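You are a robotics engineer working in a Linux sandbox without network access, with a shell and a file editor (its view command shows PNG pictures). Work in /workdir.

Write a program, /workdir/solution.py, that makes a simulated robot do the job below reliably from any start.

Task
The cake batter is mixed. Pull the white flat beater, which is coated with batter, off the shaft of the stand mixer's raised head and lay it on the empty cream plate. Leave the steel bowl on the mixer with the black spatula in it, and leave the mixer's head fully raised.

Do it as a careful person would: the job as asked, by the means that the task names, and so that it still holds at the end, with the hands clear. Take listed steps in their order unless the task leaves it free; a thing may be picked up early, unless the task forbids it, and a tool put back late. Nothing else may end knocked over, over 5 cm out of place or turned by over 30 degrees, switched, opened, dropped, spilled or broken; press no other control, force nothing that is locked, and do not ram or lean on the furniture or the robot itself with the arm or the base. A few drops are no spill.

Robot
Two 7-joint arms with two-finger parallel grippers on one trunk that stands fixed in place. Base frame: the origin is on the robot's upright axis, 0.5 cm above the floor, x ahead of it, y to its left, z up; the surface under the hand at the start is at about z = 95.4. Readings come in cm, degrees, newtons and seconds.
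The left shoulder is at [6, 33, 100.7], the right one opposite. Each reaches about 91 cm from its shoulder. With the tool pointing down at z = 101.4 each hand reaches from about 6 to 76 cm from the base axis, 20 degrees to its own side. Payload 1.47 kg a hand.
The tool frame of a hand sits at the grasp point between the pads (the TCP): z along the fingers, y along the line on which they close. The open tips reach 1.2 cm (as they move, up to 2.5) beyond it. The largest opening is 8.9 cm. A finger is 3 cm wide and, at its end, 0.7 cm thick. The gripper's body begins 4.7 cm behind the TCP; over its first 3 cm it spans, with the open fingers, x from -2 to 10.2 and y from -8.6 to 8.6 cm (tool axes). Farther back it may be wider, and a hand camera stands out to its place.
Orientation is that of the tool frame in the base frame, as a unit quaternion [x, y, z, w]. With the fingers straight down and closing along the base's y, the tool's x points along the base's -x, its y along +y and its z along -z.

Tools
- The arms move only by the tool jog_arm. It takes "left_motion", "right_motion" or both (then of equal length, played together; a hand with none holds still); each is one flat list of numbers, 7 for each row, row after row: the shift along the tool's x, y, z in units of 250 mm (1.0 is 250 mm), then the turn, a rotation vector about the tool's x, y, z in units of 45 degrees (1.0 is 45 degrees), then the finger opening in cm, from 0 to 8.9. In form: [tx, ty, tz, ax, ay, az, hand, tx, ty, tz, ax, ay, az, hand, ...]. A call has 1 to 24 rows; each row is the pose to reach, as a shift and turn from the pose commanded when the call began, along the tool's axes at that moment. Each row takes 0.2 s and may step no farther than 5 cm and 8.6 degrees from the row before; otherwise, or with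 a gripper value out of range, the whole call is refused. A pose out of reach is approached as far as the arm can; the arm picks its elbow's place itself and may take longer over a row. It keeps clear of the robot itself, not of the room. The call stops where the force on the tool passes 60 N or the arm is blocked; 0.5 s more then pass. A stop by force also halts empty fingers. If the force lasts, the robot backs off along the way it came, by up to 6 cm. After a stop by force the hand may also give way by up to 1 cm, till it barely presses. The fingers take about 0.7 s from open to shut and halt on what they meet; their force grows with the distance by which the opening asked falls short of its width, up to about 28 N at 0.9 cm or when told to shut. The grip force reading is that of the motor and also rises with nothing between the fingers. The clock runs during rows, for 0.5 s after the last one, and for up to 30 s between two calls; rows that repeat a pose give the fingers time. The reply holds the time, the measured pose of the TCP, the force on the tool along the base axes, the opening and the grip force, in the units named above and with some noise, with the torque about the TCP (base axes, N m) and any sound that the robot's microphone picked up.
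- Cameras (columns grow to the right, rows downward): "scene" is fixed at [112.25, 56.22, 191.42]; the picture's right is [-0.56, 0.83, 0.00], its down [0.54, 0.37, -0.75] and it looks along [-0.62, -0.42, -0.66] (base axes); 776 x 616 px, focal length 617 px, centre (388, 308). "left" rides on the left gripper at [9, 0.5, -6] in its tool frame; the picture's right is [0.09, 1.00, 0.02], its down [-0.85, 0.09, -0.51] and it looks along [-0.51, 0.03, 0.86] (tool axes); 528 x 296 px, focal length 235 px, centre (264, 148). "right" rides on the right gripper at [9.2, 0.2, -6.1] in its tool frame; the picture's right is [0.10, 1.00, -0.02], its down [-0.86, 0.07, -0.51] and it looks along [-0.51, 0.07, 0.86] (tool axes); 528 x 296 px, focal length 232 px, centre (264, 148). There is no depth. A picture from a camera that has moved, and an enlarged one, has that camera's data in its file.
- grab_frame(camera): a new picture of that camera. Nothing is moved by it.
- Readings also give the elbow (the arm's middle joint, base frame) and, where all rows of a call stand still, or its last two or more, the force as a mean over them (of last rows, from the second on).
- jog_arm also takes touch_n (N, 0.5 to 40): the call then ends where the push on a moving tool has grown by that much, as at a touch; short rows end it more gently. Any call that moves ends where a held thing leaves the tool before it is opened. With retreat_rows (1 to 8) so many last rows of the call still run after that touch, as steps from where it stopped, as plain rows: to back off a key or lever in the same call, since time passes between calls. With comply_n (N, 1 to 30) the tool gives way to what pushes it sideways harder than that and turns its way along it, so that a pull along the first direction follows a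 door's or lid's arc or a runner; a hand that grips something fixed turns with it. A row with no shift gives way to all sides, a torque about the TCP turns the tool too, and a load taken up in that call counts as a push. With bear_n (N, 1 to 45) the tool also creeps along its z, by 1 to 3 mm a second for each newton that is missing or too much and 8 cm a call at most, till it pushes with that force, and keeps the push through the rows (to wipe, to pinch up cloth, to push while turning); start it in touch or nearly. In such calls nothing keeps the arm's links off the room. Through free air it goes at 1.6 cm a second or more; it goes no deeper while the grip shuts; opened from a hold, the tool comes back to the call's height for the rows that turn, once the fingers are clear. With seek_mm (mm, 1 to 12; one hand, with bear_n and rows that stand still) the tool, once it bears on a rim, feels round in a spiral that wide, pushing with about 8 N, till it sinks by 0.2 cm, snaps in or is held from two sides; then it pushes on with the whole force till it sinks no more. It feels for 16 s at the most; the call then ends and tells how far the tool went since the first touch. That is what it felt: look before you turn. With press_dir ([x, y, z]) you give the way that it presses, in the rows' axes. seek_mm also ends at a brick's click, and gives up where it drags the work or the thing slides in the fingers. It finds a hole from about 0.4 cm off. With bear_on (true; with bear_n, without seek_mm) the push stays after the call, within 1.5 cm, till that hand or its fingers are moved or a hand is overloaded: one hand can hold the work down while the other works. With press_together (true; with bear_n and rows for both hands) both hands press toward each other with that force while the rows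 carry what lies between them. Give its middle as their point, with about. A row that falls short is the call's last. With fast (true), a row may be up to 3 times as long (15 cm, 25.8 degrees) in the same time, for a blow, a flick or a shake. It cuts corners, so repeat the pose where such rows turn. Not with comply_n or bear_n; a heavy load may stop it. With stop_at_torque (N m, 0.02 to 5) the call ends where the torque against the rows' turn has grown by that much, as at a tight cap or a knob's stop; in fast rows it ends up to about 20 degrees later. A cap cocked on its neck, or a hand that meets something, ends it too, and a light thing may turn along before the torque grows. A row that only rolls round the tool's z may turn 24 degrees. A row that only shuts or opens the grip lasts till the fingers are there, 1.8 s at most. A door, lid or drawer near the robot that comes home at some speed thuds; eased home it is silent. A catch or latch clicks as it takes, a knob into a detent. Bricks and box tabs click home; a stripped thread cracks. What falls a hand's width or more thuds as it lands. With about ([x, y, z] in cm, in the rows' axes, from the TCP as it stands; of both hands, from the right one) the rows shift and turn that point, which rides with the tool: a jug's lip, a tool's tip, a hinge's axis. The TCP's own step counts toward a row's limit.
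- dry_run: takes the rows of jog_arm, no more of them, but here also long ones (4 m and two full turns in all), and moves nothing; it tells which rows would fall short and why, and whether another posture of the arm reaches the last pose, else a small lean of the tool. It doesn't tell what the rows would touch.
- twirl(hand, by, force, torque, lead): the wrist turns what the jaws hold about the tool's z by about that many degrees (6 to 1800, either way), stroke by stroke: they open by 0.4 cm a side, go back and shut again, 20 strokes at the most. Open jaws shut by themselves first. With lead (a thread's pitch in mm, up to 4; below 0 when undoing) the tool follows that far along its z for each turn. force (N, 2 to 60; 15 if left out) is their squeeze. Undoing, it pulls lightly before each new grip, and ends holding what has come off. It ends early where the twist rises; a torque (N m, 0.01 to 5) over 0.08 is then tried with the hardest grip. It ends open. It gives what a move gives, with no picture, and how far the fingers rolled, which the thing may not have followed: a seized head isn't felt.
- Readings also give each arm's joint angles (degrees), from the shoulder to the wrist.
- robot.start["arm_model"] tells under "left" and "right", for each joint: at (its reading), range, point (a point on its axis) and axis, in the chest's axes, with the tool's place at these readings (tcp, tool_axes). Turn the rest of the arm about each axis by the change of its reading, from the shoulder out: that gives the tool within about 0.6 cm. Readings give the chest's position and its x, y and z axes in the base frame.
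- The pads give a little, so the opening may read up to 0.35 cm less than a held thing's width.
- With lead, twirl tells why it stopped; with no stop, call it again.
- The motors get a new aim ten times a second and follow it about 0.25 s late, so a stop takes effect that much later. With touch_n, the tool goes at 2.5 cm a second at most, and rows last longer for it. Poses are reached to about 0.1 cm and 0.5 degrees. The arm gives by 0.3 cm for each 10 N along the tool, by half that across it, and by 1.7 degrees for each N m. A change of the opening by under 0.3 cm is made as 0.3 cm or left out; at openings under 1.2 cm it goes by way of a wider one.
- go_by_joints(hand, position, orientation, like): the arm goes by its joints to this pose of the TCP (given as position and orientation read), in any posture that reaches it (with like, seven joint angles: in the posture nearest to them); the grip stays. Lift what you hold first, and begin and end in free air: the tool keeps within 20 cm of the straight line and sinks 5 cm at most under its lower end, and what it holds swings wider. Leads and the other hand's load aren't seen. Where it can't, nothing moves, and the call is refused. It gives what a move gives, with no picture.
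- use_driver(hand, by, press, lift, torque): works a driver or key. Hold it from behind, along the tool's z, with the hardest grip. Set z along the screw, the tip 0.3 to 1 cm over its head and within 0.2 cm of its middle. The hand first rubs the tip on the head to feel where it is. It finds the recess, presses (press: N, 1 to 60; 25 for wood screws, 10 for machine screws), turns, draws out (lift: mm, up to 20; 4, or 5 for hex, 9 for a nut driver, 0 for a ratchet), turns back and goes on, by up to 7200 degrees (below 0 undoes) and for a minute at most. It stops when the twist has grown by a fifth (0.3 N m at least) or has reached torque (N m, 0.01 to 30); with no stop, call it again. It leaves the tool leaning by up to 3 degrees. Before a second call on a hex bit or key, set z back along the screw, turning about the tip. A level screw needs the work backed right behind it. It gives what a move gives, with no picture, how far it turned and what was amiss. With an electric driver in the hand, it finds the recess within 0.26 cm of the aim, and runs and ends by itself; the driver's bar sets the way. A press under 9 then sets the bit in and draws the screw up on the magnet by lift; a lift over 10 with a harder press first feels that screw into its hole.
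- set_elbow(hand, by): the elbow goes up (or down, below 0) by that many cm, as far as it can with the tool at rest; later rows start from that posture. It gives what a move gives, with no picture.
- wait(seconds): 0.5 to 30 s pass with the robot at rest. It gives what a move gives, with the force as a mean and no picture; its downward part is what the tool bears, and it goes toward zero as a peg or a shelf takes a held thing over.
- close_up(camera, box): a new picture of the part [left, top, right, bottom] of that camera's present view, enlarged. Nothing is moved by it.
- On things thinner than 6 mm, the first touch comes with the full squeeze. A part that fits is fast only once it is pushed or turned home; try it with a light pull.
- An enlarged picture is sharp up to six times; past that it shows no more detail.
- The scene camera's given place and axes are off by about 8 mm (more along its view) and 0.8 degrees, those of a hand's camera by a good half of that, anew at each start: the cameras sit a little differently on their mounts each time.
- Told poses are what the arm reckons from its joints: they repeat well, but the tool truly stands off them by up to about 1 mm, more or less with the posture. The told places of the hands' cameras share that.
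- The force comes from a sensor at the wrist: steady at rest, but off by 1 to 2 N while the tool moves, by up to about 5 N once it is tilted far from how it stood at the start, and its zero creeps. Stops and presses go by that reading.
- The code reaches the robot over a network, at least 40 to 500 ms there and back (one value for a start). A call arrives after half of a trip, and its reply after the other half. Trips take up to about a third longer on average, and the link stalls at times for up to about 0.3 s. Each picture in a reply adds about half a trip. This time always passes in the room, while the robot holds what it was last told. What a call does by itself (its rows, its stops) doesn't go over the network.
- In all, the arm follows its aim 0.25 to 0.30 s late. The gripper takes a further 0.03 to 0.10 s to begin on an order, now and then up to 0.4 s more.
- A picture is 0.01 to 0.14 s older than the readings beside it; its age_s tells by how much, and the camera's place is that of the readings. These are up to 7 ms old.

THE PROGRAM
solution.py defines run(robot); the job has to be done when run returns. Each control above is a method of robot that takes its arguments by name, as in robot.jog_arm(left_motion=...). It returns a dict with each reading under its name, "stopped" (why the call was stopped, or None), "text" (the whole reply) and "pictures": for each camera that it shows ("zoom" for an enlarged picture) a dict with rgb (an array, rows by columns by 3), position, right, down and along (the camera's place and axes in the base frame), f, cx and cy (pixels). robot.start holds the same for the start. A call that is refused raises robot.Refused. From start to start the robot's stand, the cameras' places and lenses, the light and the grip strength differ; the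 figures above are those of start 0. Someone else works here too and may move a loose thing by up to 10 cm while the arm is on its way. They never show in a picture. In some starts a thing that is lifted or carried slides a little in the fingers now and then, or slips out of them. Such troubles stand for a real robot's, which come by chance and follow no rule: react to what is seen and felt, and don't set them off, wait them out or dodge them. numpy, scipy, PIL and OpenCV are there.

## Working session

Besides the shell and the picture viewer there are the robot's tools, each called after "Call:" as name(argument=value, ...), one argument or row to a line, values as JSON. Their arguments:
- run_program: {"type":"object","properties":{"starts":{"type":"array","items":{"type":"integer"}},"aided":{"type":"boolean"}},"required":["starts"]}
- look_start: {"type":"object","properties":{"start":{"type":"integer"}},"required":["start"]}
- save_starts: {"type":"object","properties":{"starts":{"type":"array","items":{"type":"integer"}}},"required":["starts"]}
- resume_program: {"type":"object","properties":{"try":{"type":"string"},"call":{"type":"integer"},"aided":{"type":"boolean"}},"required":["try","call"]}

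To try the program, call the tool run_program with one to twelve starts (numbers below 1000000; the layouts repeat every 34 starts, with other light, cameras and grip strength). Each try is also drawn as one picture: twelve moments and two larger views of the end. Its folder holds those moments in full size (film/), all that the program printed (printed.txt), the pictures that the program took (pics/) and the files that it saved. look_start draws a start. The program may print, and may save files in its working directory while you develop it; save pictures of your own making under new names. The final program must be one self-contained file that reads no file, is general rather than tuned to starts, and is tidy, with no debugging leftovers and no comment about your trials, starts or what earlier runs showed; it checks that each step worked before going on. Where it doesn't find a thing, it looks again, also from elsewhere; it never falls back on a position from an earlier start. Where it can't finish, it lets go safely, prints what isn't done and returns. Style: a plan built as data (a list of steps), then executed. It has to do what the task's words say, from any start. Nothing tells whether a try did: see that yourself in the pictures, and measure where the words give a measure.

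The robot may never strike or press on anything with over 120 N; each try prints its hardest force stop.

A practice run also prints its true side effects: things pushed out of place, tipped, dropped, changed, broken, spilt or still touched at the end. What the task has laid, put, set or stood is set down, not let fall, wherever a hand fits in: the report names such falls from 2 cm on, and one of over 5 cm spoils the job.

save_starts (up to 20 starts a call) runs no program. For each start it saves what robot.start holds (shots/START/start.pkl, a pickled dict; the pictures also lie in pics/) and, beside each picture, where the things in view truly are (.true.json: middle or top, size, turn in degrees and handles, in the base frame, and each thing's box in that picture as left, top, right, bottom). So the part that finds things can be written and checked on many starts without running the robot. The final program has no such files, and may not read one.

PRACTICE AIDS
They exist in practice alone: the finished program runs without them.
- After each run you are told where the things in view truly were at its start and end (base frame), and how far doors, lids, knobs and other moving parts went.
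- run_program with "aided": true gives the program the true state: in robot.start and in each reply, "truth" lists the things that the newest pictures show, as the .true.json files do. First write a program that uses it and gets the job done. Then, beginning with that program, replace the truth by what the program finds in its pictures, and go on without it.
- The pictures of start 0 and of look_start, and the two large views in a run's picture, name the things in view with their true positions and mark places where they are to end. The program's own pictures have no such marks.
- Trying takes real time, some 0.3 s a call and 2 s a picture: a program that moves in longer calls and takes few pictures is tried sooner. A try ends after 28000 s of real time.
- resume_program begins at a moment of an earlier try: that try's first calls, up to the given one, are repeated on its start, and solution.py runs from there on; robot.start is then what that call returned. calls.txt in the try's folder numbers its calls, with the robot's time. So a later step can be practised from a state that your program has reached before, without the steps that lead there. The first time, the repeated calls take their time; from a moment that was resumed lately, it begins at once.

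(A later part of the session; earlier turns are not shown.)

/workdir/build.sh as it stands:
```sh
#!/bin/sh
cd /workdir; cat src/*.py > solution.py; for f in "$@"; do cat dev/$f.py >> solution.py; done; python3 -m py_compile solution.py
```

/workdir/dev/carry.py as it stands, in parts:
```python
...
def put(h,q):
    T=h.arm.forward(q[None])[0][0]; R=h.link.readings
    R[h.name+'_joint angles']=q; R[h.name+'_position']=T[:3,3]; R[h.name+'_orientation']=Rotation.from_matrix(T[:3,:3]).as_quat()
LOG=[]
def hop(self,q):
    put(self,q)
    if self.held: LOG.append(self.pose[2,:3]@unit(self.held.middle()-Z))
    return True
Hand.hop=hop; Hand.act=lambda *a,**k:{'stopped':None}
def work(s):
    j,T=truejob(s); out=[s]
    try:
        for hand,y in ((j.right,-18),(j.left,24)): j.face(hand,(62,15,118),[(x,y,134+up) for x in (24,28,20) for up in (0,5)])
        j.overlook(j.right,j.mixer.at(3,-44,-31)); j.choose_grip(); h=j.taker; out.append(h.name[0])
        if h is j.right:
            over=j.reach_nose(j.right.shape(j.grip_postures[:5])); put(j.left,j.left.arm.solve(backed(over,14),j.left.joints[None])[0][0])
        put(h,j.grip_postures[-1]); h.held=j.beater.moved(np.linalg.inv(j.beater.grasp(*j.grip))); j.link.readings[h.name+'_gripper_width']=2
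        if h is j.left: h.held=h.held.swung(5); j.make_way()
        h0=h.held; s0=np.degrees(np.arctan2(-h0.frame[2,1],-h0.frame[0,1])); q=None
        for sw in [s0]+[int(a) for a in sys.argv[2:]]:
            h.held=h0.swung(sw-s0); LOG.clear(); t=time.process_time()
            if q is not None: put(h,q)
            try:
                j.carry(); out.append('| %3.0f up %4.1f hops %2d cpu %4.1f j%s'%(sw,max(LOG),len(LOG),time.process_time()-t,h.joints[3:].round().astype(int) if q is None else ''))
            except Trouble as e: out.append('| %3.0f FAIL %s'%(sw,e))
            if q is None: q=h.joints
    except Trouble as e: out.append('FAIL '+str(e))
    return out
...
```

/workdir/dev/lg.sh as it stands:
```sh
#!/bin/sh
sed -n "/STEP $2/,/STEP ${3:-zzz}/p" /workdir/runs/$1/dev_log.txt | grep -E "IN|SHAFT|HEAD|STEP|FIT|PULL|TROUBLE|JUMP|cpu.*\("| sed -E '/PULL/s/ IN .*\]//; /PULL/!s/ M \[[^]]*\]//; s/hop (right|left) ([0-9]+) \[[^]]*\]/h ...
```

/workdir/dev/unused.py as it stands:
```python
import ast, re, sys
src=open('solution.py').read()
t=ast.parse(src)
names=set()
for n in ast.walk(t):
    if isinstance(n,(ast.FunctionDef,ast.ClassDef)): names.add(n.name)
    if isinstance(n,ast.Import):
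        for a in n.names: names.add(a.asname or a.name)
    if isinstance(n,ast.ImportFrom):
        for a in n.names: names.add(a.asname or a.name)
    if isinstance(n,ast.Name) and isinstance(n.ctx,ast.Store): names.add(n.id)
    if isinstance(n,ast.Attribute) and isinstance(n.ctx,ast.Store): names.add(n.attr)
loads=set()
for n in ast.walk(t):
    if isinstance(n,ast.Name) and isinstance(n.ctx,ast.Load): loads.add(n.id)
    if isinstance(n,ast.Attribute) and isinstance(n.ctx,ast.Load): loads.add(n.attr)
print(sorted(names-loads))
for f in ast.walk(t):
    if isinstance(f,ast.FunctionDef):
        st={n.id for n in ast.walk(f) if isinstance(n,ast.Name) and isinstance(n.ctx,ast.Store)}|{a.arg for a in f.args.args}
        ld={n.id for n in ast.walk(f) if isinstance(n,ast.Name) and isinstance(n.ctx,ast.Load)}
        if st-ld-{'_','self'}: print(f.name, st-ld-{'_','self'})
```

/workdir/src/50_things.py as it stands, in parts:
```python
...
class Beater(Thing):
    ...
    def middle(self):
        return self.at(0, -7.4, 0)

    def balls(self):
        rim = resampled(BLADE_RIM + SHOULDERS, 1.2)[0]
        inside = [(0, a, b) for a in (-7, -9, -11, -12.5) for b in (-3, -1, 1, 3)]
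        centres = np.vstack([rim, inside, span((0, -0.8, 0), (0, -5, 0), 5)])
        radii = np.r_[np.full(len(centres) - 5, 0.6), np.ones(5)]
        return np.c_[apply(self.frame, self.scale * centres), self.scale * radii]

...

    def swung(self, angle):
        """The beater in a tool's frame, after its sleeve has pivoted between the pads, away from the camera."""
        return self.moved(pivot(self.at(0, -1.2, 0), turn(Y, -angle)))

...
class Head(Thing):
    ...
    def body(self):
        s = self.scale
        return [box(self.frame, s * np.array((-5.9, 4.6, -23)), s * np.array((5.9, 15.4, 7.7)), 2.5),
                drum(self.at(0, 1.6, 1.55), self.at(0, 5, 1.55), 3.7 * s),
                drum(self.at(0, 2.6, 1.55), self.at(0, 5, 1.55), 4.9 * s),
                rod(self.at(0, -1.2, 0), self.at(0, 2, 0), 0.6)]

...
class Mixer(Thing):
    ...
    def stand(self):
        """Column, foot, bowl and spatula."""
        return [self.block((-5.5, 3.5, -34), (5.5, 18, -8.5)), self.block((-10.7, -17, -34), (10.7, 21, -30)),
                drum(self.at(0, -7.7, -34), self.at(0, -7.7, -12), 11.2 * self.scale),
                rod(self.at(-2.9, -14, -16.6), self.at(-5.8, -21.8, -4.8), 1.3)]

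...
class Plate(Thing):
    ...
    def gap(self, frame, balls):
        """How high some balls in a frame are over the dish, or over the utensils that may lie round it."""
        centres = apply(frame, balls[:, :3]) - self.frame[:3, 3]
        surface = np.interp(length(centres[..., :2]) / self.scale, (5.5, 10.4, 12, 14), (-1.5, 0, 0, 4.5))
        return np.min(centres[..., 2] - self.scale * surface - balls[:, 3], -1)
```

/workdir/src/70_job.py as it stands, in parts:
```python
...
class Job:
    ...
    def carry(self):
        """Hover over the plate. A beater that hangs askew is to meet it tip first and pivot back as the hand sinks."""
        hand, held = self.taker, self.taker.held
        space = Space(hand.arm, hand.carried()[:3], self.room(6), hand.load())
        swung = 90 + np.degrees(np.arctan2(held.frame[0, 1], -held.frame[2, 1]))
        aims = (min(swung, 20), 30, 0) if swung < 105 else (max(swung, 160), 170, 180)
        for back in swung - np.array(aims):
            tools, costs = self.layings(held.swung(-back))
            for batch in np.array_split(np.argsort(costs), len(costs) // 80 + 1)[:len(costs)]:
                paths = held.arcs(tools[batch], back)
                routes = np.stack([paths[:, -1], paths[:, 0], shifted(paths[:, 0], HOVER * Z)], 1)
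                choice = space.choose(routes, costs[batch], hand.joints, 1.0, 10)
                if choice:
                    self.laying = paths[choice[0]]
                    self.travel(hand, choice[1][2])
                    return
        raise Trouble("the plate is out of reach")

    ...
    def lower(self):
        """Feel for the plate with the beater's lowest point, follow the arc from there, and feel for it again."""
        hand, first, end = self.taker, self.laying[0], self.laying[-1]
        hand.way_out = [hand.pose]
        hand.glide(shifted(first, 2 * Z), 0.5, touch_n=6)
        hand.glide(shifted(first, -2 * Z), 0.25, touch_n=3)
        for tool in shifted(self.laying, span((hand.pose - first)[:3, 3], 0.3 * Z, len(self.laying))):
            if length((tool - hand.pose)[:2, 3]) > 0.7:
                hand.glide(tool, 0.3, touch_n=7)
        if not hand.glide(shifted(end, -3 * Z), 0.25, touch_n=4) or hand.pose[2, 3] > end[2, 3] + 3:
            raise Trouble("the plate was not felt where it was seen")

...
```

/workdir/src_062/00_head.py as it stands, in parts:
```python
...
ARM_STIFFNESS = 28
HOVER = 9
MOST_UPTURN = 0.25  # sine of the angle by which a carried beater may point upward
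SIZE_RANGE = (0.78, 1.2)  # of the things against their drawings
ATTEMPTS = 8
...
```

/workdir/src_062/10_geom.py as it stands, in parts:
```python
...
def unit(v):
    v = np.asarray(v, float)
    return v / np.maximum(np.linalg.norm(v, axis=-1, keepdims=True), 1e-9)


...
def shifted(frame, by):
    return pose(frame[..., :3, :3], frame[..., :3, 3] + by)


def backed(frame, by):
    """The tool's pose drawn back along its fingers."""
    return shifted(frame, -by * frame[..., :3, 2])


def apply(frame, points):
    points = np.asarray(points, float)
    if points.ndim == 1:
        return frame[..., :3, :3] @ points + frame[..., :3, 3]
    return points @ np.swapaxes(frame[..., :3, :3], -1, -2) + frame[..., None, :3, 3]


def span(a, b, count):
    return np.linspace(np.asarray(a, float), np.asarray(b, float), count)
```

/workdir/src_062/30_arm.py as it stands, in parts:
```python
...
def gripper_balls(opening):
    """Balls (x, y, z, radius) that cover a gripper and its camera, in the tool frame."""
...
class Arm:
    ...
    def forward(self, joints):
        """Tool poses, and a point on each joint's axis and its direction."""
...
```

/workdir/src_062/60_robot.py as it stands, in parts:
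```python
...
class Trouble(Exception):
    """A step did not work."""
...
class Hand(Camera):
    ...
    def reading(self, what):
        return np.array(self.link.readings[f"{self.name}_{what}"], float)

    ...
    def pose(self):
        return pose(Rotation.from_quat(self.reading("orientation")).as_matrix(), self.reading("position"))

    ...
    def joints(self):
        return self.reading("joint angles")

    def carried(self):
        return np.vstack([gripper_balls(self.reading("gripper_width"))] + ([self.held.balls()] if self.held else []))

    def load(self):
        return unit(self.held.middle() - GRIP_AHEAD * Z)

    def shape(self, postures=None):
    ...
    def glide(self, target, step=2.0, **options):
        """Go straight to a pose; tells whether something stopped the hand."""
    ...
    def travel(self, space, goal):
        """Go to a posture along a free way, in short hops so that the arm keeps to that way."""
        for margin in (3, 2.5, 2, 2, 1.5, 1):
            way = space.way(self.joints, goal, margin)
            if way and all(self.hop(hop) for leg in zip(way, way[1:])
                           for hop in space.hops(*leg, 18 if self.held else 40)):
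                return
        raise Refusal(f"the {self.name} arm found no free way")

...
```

```bash
cd /workdir && rm -rf src_069 && cp -r src src_069 && python - <<'E'
p='dev/carry.py'; t=open(p).read()
t=t.replace('''    put(self,q)
    if self.held: LOG.append(self.pose[2,:3]@unit(self.held.middle()-Z))
''','''    if self.held:
        s0=np.degrees(np.arctan2(-self.held.frame[2,1],-self.held.frame[0,1]))
        B=np.vstack([self.held.swung(a).balls() for a in np.linspace(0,110-s0,8)])
        C=apply(self.arm.forward(span(self.joints,q,4))[0],B[:,:3]); LOW.append(((C[...,2]-B[:,3]).min(),gap(J[0].head.body()+J[0].mixer.stand(),C,B[:,3]).min()))
    put(self,q)
    if self.held: LOG.append(self.pose[2,:3]@unit(self.held.middle()-Z))
''').replace('LOG=[]','LOG=[]; LOW=[]; J=[0]').replace('out=[s]','out=[s]; J[0]=j').replace('LOG.clear();','LOG.clear(); LOW.clear();')
t=t.replace("'| %3.0f up %4.1f hops %2d cpu %4.1f j%s'%(sw,max(LOG),len(LOG),time.process_time()-t,h.joints[3:].round().astype(int) if q is None else '')","'| %.0f up %.1f n %d cpu %.0f low %.0f mix %.0f'%(sw,max(LOG),len(LOG),time.process_time()-t,np.min(LOW,0)[0]-j.plate.place[2],np.min(LOW,0)[1])")
open(p,'w').write(t)

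p='src/50_things.py'; t=open(p).read()
t=t.replace('''    def swung(self, angle):
''','''    def swing(self):
        """How far the beater has pivoted in a tool's frame: 0 is toward the camera, 90 along the fingers."""
        return 90 + np.degrees(np.arctan2(self.frame[0, 1], -self.frame[2, 1]))

    def sweep(self):
        """Balls that cover the beater in a tool's frame, and the room it would take if it pivoted till it hangs."""
        later = [self.swung(share * (HANGING - self.swing())).balls()[::2] for share in (0.35, 0.7, 1)]
        return np.vstack([self.balls()] + later)

    def swung(self, angle):
''')
open(p,'w').write(t)
p='src/60_robot.py'; t=open(p).read()
t=t.replace('[self.held.balls()] if self.held','[self.held.sweep()] if self.held')
open(p,'w').write(t)
p='src/00_head.py'; t=open(p).read()
t=t.replace('MOST_UPTURN =','HANGING = 105  # how far its own weight can pivot the beater in the fingers\nMOST_UPTURN =')
open(p,'w').write(t)
p='src/70_job.py'; t=open(p).read()
t=t.replace('''        swung = 90 + np.degrees(np.arctan2(held.frame[0, 1], -held.frame[2, 1]))
        aims = (min(swung, 20), 30, 0) if swung < 105 else (max(swung, 160), 170, 180)
        for back in swung - np.array(aims):
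''','''        swing = held.swing()
        aims = (min(swing, 20), 30, 0) if swing < HANGING else (max(swing, 160), 170, 180)
        for back in swing - np.array(aims):
''').replace('shifted(paths[:, 0], HOVER * Z)], 1)','shifted(backed(paths[:, 0], HOVER), HOVER * Z)], 1)')
open(p,'w').write(t)
E
export S="list(range(33))+[3463,3470,3433]"; python dev/carry.py src_069 > /tmp/old.txt; python dev/carry.py src 60 100 130 > /tmp/new.txt; paste -d' ' <(cut -d'|' -f2 /tmp/old.txt | sed 's/.*low/OLD low/') /tmp/new.txt
```

```text
OLD low -3 mix -1 0 r | -6 up -0.1 n 5 cpu 2 low 5 mix -1 | 60 up -0.7 n 1 cpu 0 low 5 mix 13 | 100 up -0.8 n 2 cpu 0 low 5 mix 9 | 130 up -0.5 n 9 cpu 2 low 6 mix 20
OLD low -3 mix -1 1 r | -6 up -0.1 n 6 cpu 2 low 5 mix -1 | 60 up -0.7 n 1 cpu 0 low 5 mix 14 | 100 up -0.9 n 1 cpu 0 low 5 mix 11 | 130 up -0.4 n 9 cpu 2 low 6 mix 14
OLD low -1 mix 0 2 l | 18 up 0.1 n 7 cpu 4 low 5 mix 0 | 60 up -0.6 n 1 cpu 0 low 5 mix 9 | 100 up -0.7 n 2 cpu 1 low 5 mix 7 | 130 up -0.4 n 9 cpu 2 low 5 mix 10
OLD low -3 mix -1 3 r | -6 up -0.1 n 5 cpu 2 low 5 mix -1 | 60 up -0.7 n 1 cpu 0 low 5 mix 13 | 100 up -0.8 n 2 cpu 0 low 5 mix 10 | 130 up -0.5 n 10 cpu 2 low 6 mix 12
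OLD low -1 mix -1 4 r | -6 up -0.1 n 6 cpu 2 low 6 mix -1 | 60 up -0.7 n 1 cpu 0 low 6 mix 8 | 100 up -0.9 n 1 cpu 0 low 6 mix 6 | 130 up -0.5 n 6 cpu 1 low 7 mix 14
OLD low -1 mix -1 5 r | -0 up -0.1 n 6 cpu 3 low 7 mix -1 | 60 up -0.7 n 1 cpu 0 low 7 mix 8 | 100 up -0.9 n 1 cpu 0 low 7 mix 6 | 130 up -0.5 n 8 cpu 0 low 7 mix 10
OLD low -2 mix -1 6 r | -6 up -0.1 n 6 cpu 2 low 6 mix -1 | 60 up -0.7 n 2 cpu 0 low 6 mix 8 | 100 up -0.9 n 1 cpu 0 low 6 mix 6 | 130 up -0.5 n 8 cpu 0 low 7 mix 10
OLD low -3 mix -1 7 r | -6 up -0.1 n 5 cpu 2 low 5 mix -1 | 60 up -0.7 n 1 cpu 0 low 5 mix 11 | 100 up -0.9 n 1 cpu 0 low 5 mix 11 | 130 up -0.5 n 6 cpu 2 low 6 mix 16
OLD low -1 mix -1 8 r | 0 up -0.1 n 5 cpu 3 low 6 mix -1 | 60 up -0.7 n 1 cpu 0 low 6 mix 8 | 100 up -0.9 n 1 cpu 0 low 7 mix 6 | 130 up -0.5 n 8 cpu 0 low 6 mix 12
OLD low -1 mix -1 9 r | 0 up -0.1 n 5 cpu 2 low 7 mix -1 | 60 up -0.7 n 1 cpu 0 low 7 mix 8 | 100 up -0.9 n 1 cpu 0 low 7 mix 6 | 130 up -0.5 n 8 cpu 0 low 7 mix 13
OLD low -3 mix -1 10 r | -12 up -0.1 n 5 cpu 1 low 5 mix -2 | 60 up -0.7 n 2 cpu 0 low 5 mix 14 | 100 up -0.7 n 2 cpu 0 low 5 mix 15 | 130 up -0.5 n 8 cpu 2 low 6 mix 15
OLD low -1 mix -1 11 r | -0 up -0.1 n 6 cpu 2 low 7 mix -1 | 60 up -0.7 n 1 cpu 0 low 6 mix 8 | 100 up -0.9 n 1 cpu 0 low 7 mix 6 | 130 up -0.5 n 8 cpu 0 low 7 mix 11
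OLD low -3 mix -1 12 r | -6 up -0.1 n 5 cpu 3 low 5 mix -1 | 60 up -0.7 n 1 cpu 0 low 5 mix 13 | 100 up -0.9 n 1 cpu 0 low 5 mix 13 | 130 up -0.5 n 9 cpu 1 low 6 mix 17
OLD low -2 mix -1 13 r | -6 up -0.1 n 6 cpu 2 low 6 mix -1 | 60 up -0.7 n 1 cpu 0 low 6 mix 10 | 100 up -0.9 n 1 cpu 0 low 6 mix 8 | 130 up -0.5 n 9 cpu 1 low 7 mix 15
OLD low -1 mix -2 14 r | -6 up -0.1 n 6 cpu 2 low 7 mix -2 | 60 up -0.6 n 1 cpu 0 low 6 mix 7 | 100 up -0.9 n 1 cpu 0 low 7 mix 6 | 130 up -0.5 n 6 cpu 1 low 7 mix 13
OLD low 0 mix -2 15 r | -6 up 0.2 n 18 cpu 6 low 5 mix -2 | 60 up -0.6 n 2 cpu 0 low 5 mix 12 | 100 up -0.7 n 2 cpu 0 low 5 mix 9 | 130 up -0.4 n 6 cpu 2 low 6 mix 17
OLD low -2 mix -1 16 r | -6 up -0.1 n 5 cpu 2 low 6 mix -1 | 60 up -0.7 n 1 cpu 0 low 6 mix 9 | 100 up -0.9 n 1 cpu 0 low 6 mix 7 | 130 up -0.5 n 8 cpu 0 low 7 mix 14
OLD low -1 mix -1 17 r | -0 up -0.1 n 6 cpu 3 low 6 mix -1 | 60 up -0.7 n 1 cpu 0 low 6 mix 9 | 100 up -0.9 n 1 cpu 0 low 7 mix 6 | 130 up -0.5 n 8 cpu 0 low 7 mix 11
OLD low -3 mix -1 18 r | -6 up -0.1 n 6 cpu 2 low 5 mix -1 | 60 up -0.7 n 1 cpu 0 low 5 mix 12 | 100 up -0.9 n 1 cpu 0 low 5 mix 10 | 130 up -0.5 n 6 cpu 2 low 6 mix 17
OLD low -1 mix -1 19 r | 0 up -0.1 n 6 cpu 2 low 7 mix -1 | 60 up -0.7 n 1 cpu 0 low 7 mix 9 | 100 up -0.9 n 1 cpu 0 low 7 mix 7 | 130 up -0.5 n 8 cpu 0 low 7 mix 12
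OLD low -1 mix -2 20 r | -0 up -0.1 n 6 cpu 2 low 7 mix -1 | 60 up -0.7 n 1 cpu 0 low 6 mix 7 | 100 up -0.9 n 1 cpu 0 low 7 mix 5 | 130 up -0.5 n 8 cpu 0 low 6 mix 13
OLD low -3 mix -2 21 r | -12 up -0.1 n 5 cpu 2 low 4 mix -2 | 60 up -0.7 n 2 cpu 0 low 4 mix 13 | 100 up -0.7 n 1 cpu 0 low 5 mix 14 | 130 up -0.5 n 9 cpu 2 low 6 mix 14
OLD low -1 mix -1 22 r | -0 up -0.1 n 6 cpu 3 low 7 mix -1 | 60 up -0.7 n 1 cpu 0 low 7 mix 10 | 100 up -0.9 n 1 cpu 0 low 7 mix 8 | 130 up -0.5 n 8 cpu 0 low 7 mix 15
OLD low -1 mix -1 23 r | -0 up -0.1 n 6 cpu 2 low 7 mix -1 | 60 up -0.7 n 1 cpu 0 low 7 mix 9 | 100 up -0.9 n 1 cpu 0 low 7 mix 7 | 130 up -0.5 n 8 cpu 0 low 7 mix 12
OLD low -2 mix -1 24 r | -6 up -0.1 n 5 cpu 2 low 6 mix -1 | 60 up -0.7 n 1 cpu 0 low 6 mix 11 | 100 up -0.9 n 1 cpu 0 low 6 mix 9 | 130 up -0.5 n 6 cpu 1 low 7 mix 17
OLD low -2 mix -1 25 r | -6 up -0.1 n 5 cpu 2 low 5 mix -1 | 60 up -0.7 n 1 cpu 0 low 5 mix 12 | 100 up -0.9 n 1 cpu 0 low 5 mix 12 | 130 up -0.5 n 10 cpu 2 low 6 mix 13
OLD low -1 mix -1 26 r | 0 up -0.1 n 6 cpu 2 low 7 mix -1 | 60 up -0.7 n 1 cpu 0 low 6 mix 10 | 100 up -0.9 n 1 cpu 0 low 7 mix 8 | 130 up -0.5 n 8 cpu 0 low 6 mix 14
OLD low -1 mix -1 27 r | -0 up -0.1 n 5 cpu 2 low 7 mix -1 | 60 up -0.7 n 2 cpu 0 low 7 mix 8 | 100 up -0.9 n 1 cpu 0 low 7 mix 7 | 130 up -0.5 n 8 cpu 0 low 7 mix 11
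OLD low -1 mix -1 28 r | -0 up -0.1 n 5 cpu 2 low 6 mix -1 | 60 up -0.7 n 1 cpu 0 low 6 mix 9 | 100 up -0.9 n 1 cpu 0 low 7 mix 6 | 130 up -0.5 n 6 cpu 1 low 6 mix 13
OLD low -2 mix -2 29 r | -6 up 0.2 n 22 cpu 4 low 5 mix -2 | 60 up -0.6 n 1 cpu 0 low 5 mix 13 | 100 up -0.8 n 1 cpu 0 low 5 mix 10 | 130 up -0.5 n 6 cpu 1 low 6 mix 18
OLD low -1 mix -1 30 r | 0 up -0.1 n 6 cpu 2 low 7 mix -1 | 60 up -0.7 n 1 cpu 0 low 7 mix 8 | 100 up -0.9 n 1 cpu 0 low 7 mix 6 | 130 up -0.5 n 8 cpu 0 low 7 mix 12
OLD low -2 mix -1 31 r | -6 up -0.1 n 6 cpu 3 low 5 mix -1 | 60 up -0.7 n 1 cpu 0 low 5 mix 10 | 100 up -0.9 n 1 cpu 0 low 6 mix 7 | 130 up -0.5 n 9 cpu 2 low 6 mix 11
OLD low -1 mix -1 32 r | -0 up -0.1 n 6 cpu 3 low 7 mix -1 | 60 up -0.7 n 1 cpu 0 low 6 mix 10 | 100 up -0.9 n 1 cpu 0 low 7 mix 9 | 130 up -0.5 n 8 cpu 0 low 7 mix 16
OLD low -2 mix -2 3463 r | -6 up 0.2 n 16 cpu 4 low 5 mix -2 | 60 up -0.6 n 1 cpu 0 low 5 mix 13 | 100 up -0.8 n 2 cpu 1 low 5 mix 10 | 130 up -0.5 n 9 cpu 1 low 6 mix 18
OLD low -1 mix 0 3470 l | 18 up 0.2 n 11 cpu 7 low 5 mix -0 | 60 up -0.5 n 2 cpu 1 low 5 mix 9 | 100 up -0.7 n 3 cpu 1 low 5 mix 7 | 130 up -0.4 n 9 cpu 1 low 5 mix 10
OLD low -1 mix -1 3433 l | 18 up 0.2 n 8 cpu 7 low 5 mix 0 | 60 up -0.6 n 1 cpu 0 low 5 mix 9 | 100 up -0.7 n 2 cpu 1 low 5 mix 7 | 130 up -0.4 n 9 cpu 2 low 5 mix 10
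```

```bash
cd /workdir && python - <<'E'
p='src/50_things.py'; t=open(p).read()
a=t.index('    def sweep(self):'); b=t.index('    def swung(self')
t=t[:a]+'''    def sweep(self):
        """Balls that cover the room the beater would take in a tool's frame if it pivoted till it hangs."""
        return np.vstack([self.swung(share * (HANGING - self.swing())).balls()[::2] for share in (0.35, 0.7, 1)])

'''+t[b:]
open(p,'w').write(t)
p='src/60_robot.py'; t=open(p).read()
a=t.index('    def carried(self):'); b=t.index('    def load(self')
t=t[:a]+'''    def carried(self):
        """Balls for the gripper, a held beater and its sweep. The sweep needs no margin round it."""
        load = [self.held.balls(), self.held.sweep() - (0, 0, 0, MARGINS[0])] if self.held else []
        return np.vstack([gripper_balls(self.reading("gripper_width"))] + load)

'''+t[b:]
t=t.replace('for margin in (3, 2.5, 2, 2, 1.5, 1):','for margin in MARGINS:')
open(p,'w').write(t)
p='src/00_head.py'; t=open(p).read()
t=t.replace('HOVER = 9\n','HOVER = 9\nMARGINS = (3, 2.5, 2, 2, 1.5, 1)  # round a travelling arm, in the order in which they are tried\n')
open(p,'w').write(t)
p='dev/carry.py'; t=open(p).read()
t=t.replace("gap(J[0].head.body()+J[0].mixer.stand(),C,B[:,3]).min()))","gap(J[0].mixer.stand(),C,B[:,3]).min(),gap(J[0].head.body()+J[0].mixer.stand(),apply(self.arm.forward(span(self.joints,q,6))[0],R[:,:3]),R[:,3]).min()))")
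t=t.replace("        C=apply(","        R=np.vstack([gripper_balls(2),self.held.balls()]); C=apply(")
t=t.replace("low %.0f mix %.0f'","low %.0f %.0f real %.1f'").replace("np.min(LOW,0)[1])","*np.min(LOW,0)[1:])")
open(p,'w').write(t)
E
export S="list(range(33))+[3463,3470,3433]"; python dev/carry.py src_069 > /tmp/old.txt; python dev/carry.py src 100 > /tmp/new.txt; paste -d' ' <(cut -d'|' -f2 /tmp/old.txt | sed 's/.* n /OLD n /; s/cpu [0-9]* //') <(cut -d'|' -f1,2 /tmp/new.txt); grep -c FAIL /tmp/new.txt
```

```text
OLD n 5 low -3 5 real 2.9 0 r | -6 up -0.1 n 5 cpu 3 low 5 5 real 2.9 
OLD n 6 low -3 5 real 2.9 1 r | -6 up -0.1 n 4 cpu 3 low 5 4 real 2.9 
OLD n 6 low -1 6 real 2.4 2 l | 18 up 0.2 n 10 cpu 3 low 5 3 real 2.5 
OLD n 5 low -3 5 real 2.9 3 r | -6 up -0.1 n 6 cpu 4 low 5 5 real 2.9 
OLD n 8 low -1 5 real 2.5 4 r | -6 up -0.1 n 6 cpu 5 low 6 5 real 2.5 
OLD n 6 low -1 5 real 2.8 5 r | -0 up -0.1 n 7 cpu 3 low 7 5 real 2.8 
OLD n 6 low -2 3 real 2.6 6 r | -6 up -0.1 n 4 cpu 4 low 6 4 real 2.6 
OLD n 5 low -3 5 real 2.9 7 r | -6 up -0.1 n 6 cpu 3 low 5 5 real 2.9 
OLD n 7 low -1 5 real 2.8 8 r | 0 up -0.1 n 6 cpu 4 low 6 5 real 2.7 
OLD n 6 low -1 5 real 2.7 9 r | 0 up 0.0 n 6 cpu 6 low 7 5 real 2.7 
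OLD n 6 low -3 5 real 2.9 10 r | -6 up 0.1 n 12 cpu 4 low 4 5 real 2.9 
OLD n 7 low -1 5 real 2.8 11 r | -0 up -0.1 n 9 cpu 4 low 7 5 real 2.8 
OLD n 5 low -3 4 real 2.9 12 r | -6 up -0.1 n 6 cpu 5 low 5 5 real 2.9 
OLD n 6 low -2 5 real 2.8 13 r | -6 up -0.1 n 6 cpu 3 low 6 5 real 2.7 
OLD n 5 low -1 5 real 2.2 14 r | 0 up -0.1 n 6 cpu 5 low 7 4 real 2.8 
OLD n 13 low 0 5 real 2.9 15 r | -6 up 0.2 n 18 cpu 3 low 5 5 real 2.9 
OLD n 8 low -2 5 real 2.6 16 r | -6 up -0.1 n 6 cpu 3 low 6 5 real 2.3 
OLD n 6 low -1 5 real 2.7 17 r | -6 up -0.1 n 4 cpu 4 low 6 5 real 1.8 
OLD n 6 low -3 5 real 2.9 18 r | -6 up -0.1 n 6 cpu 3 low 5 5 real 2.6 
OLD n 5 low -1 5 real 2.6 19 r | 0 up -0.1 n 6 cpu 4 low 7 5 real 2.8 
OLD n 6 low -1 5 real 2.3 20 r | -0 up -0.1 n 6 cpu 6 low 7 5 real 2.8 
OLD n 7 low -3 5 real 2.9 21 r | -12 up -0.1 n 5 cpu 3 low 4 5 real 2.3 
OLD n 7 low -1 5 real 2.7 22 r | -0 up -0.1 n 7 cpu 6 low 7 3 real 2.7 
OLD n 6 low -1 5 real 2.8 23 r | -0 up -0.1 n 6 cpu 5 low 7 5 real 2.8 
OLD n 16 low -2 5 real 2.6 24 r | -6 up -0.1 n 6 cpu 5 low 6 5 real 2.2 
OLD n 6 low -2 5 real 2.9 25 r | -6 up -0.1 n 6 cpu 5 low 5 5 real 2.9 
OLD n 6 low -1 5 real 2.7 26 r | 0 up -0.1 n 6 cpu 4 low 7 5 real 2.8 
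OLD n 6 low -1 4 real 2.8 27 r | -0 up -0.1 n 6 cpu 11 low 7 5 real 2.6 
OLD n 8 low -1 5 real 2.4 28 r | -6 up -0.1 n 6 cpu 5 low 6 5 real 2.4 
OLD n 11 low -2 -0 real 2.9 29 r | -6 up 0.2 n 13 cpu 2 low 5 3 real 2.9 
OLD n 7 low -1 4 real 2.4 30 r | 0 up -0.1 n 6 cpu 11 low 4 4 real 2.7 
OLD n 6 low -2 4 real 2.9 31 r | -6 up -0.1 n 5 cpu 3 low 5 5 real 2.9 
OLD n 5 low -1 5 real 2.8 32 r | -0 up -0.1 n 6 cpu 5 low 7 5 real 2.8 
OLD n 20 low -2 5 real 2.9 3463 r | -6 up -0.1 n 5 cpu 3 low 5 5 real 2.9 
OLD n 20 low -1 6 real 2.5 3470 l | 18 up 0.2 n 11 cpu 3 low 4 3 real 2.5 
OLD n 8 low -1 -1 real 2.5 3433 l | 18 up 0.2 n 8 cpu 4 low 5 1 real 2.5 
0
```

```bash
cd /workdir && python - <<'E'
p='src/70_job.py'; t=open(p).read()
t=t.replace('''        hand.glide(shifted(first, 2 * Z), 0.5, touch_n=6)
        hand.glide(shifted(first, -2 * Z), 0.25, touch_n=3)
''','''        hand.glide(shifted(first, 2 * Z), 0.5, touch_n=3)
        hand.glide(shifted(first, -2 * Z), 0.25, touch_n=3)
        if hand.pose[2, 3] > first[2, 3] + 3:
            raise Trouble("the beater met something on its way down")
''')
open(p,'w').write(t)
E
echo 069_start3463 > dev/RUN.txt; ./build.sh wrap res3; sed -n 75,83p runs/069_start3463/calls.txt | tr '\n' ';'
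```

```text
75 112.2 s jog_arm;76 115.6 s jog_arm;77 119.1 s jog_arm;78 119.3 s grab_frame;79 119.7 s grab_frame;80 120.1 s grab_frame;81 120.5 s close_up;82 129.2 s go_by_joints;83 130.5 s go_by_joints;
```

Call:
resume_program(
  try="069_start3463",
  call=77,
  aided=true,
)

```text
start 3463: the program ran to its end; ended at 182 s after 46 calls; force stops 0; side effects: none; picture: runs/070_start3463/film.png
truly, at the start (base frame, cm): flat beater middle [65.5, 19.9, 128.2], turned 63.0 degrees; cream side plate middle [79.9, -17.9, 100.2], turned -85.0 degrees; mixer head middle [60.7, 38.3, 131.6], turned to 57.0 degrees (shut 0.0, open 57.0); striped dish cloth middle [43.9, 48.6, 98.2], its own corners [[52.2, 41.8, 98.0], [52.2, 42.5, 98.2], [51.9, 42.5, 98.4], [51.5, 42.0, 98.6]], 26% lying open; beater shaft middle [63.7, 26.7, 132.8], turned to -0.0 degrees (shut 0.0, open 360.0); mixer gear hub middle [63.5, 27.7, 135.3], turned to -0.0 degrees (shut 0.0, open 360.0); stand mixer middle [63.3, 28.2, 110.3], turned 104.0 degrees; ring biscuit middle [52.3, 62.6, 115.8], turned 61.0 degrees; ring biscuit middle [56.8, 59.8, 115.2], turned -138.0 degrees; ring biscuit middle [53.2, 61.9, 112.0], turned -108.0 degrees; mixer speed dial middle [67.9, 40.9, 133.4], turned to 0.0 degrees (shut 0.0, open 180.0); ring biscuit middle [48.4, 65.7, 112.6], turned -134.0 degrees; ring biscuit middle [54.4, 63.3, 114.5], turned 126.0 degrees; ring biscuit middle [56.9, 62.5, 116.0], turned 98.0 degrees; steel mixing bowl middle [65.8, 18.5, 110.6], turned 96.0 degrees; rubber spatula middle [64.6, 11.5, 115.6], turned -96.0 degrees
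truly, at the end (base frame, cm): flat beater middle [80.6, -18.0, 100.7], turned 16.0 degrees; cream side plate middle [79.4, -18.1, 100.2], turned -86.0 degrees; mixer gear hub middle [63.5, 27.7, 135.3], turned to 2.8 degrees (shut 0.0, open 360.0); beater shaft middle [63.6, 26.7, 132.8], turned to 6.8 degrees (shut 0.0, open 360.0); plastic chopping board middle [71.6, -22.2, 98.5], turned 98.0 degrees; mixer head middle [60.7, 38.3, 131.6], turned to 57.0 degrees (shut 0.0, open 57.0); mixer speed dial middle [67.9, 40.9, 133.4], turned to 0.0 degrees (shut 0.0, open 180.0); rubber spatula middle [64.6, 11.6, 115.5], turned -96.0 degrees; wire whisk middle [72.3, -43.7, 100.8], turned 64.0 degrees; steel mixing bowl middle [65.8, 18.5, 110.6], turned 96.0 degrees
truly, parts that move: mixer head turns from 0 (shut) to 57 (open) degrees: 57 at the start, 57 to 57 on the way, 57 at the end; beater shaft turns from 0 (shut) to 360 (open) degrees: -0 at the start, -0 to 12.7 on the way, 6.8 at the end; mixer gear hub turns from 0 (shut) to 360 (open) degrees: -0 at the start, -0 to 5.3 on the way, 2.8 at the end; mixer speed dial turns from 0 (shut) to 180 (open) degrees: 0 at the start, 0 to 0 on the way, 0 at the end
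done: the beater lies on the plate
```

```bash
cd /workdir && r=$(ls runs | tail -1); dev/lg.sh $r "see how" "find the beater"
```

```text
STEP see how the beater is held t 119.1
  FIT measure_held [0.42 0.13 0.53] [-0.   -0.05 -0.04] tilt 0.4 yaw -0.2
  FIT   pitch 7 roll 43 grip at [-0.2  -1.65  0.19]
STEP carry the beater to the plate t 119.1
   . 5 hop 3 [67.93, 12.15, 140.75] 2.0 IN [5.7 0.1 0.5] g [ 0.5  0.9 -0. ]
   . 6 hop 0 [70.69, 4.11, 145.28] 2.0 IN [5.7 0.1 0.5] g [ 0.4  0.9 -0.1]
   . 7 hop 2 [78.51, -5.35, 138.54] 2.0 IN [5.6 0.1 0.6] g [ 0.9  0.5 -0.1]
   . 8 hop 2 [82.16, -17.63, 130.35] 2.0 IN [5.7 0.1 0.6] g [ 1.  -0.2 -0. ]
   . 9 hop 0 [79.97, -24.98, 121.48] 2.0 IN [5.7 0.  0.6] g [ 0.7 -0.7  0.2]
   . 10 hop 1 [72.56, -23.74, 117.73] 2.0 IN [ 5.7 -0.   0.8] g [ 0.2 -0.8  0.6]
STEP line it up t 134.8
  FIT measure_held [0.43 0.   0.35] [-0.02  0.03 -0.16] tilt -0.3 yaw -0.8
  FIT   pitch 6 roll 44 grip at [-0.24 -1.71  0.32]
  FIT spot_plate [0.   0.2  0.87] [-0.12 -0.22  0.14] s 0.989
STEP lower it onto the plate t 136.1
    19 r [78.83, -23.43, 107.91] F [-2.6, -1.6, -0.6] w 1.96 27.9 IN [ 5.7 -0.   1.6] g [ 0.2 -0.8  0.5]
    20 r [80.08, -23.42, 105.79] F [-2.8, -1.2, 0.0] w 1.96 28.0 IN [ 5.7 -0.   1.5] g [ 0.2 -0.8  0.5]
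    21 r [80.06, -23.47, 103.7] F [-2.3, -1.3, 0.1] w 1.96 28.1 IN [5.8 0.  1.5] g [ 0.2 -0.8  0.6] stopped in row 11 (right hand): the forc
    22 r [80.02, -23.43, 103.65] F [-2.7, -1.5, 0.7] w 1.96 28.4 IN [5.7 0.  1.3] g [ 0.2 -0.8  0.5] stopped in row 3 (right hand): the forc
STEP see that the plate is under it t 153.3
  FIT spot_plate [0.   0.13 0.69] [-0.19  0.22  0.14] s 0.989
STEP let go of it t 153.3
    26 r [80.06, -23.5, 103.91] F [-2.7, -1.4, 1.7] w 2.93 0.2 IN [ 5.8 -1.   2.5] g [ 0.2 -0.8  0.5]
    27 r [76.7, -23.64, 106.15] F [-2.6, -1.4, 1.7] w 2.93 0.0 IN [ 5.8 -1.1  6.4] g [ 0.2 -0.8  0.5]
STEP find the beater t 161.5
```

```bash
cd /workdir && ./build.sh && python dev/unused.py && awk 'length>120' solution.py | wc -l && wc -l solution.py && ls src
```

```text
['_']
0
1382 solution.py
00_head.py
10_geom.py
20_shapes.py
25_vision.py
30_arm.py
40_plan.py
50_things.py
60_robot.py
70_job.py
```

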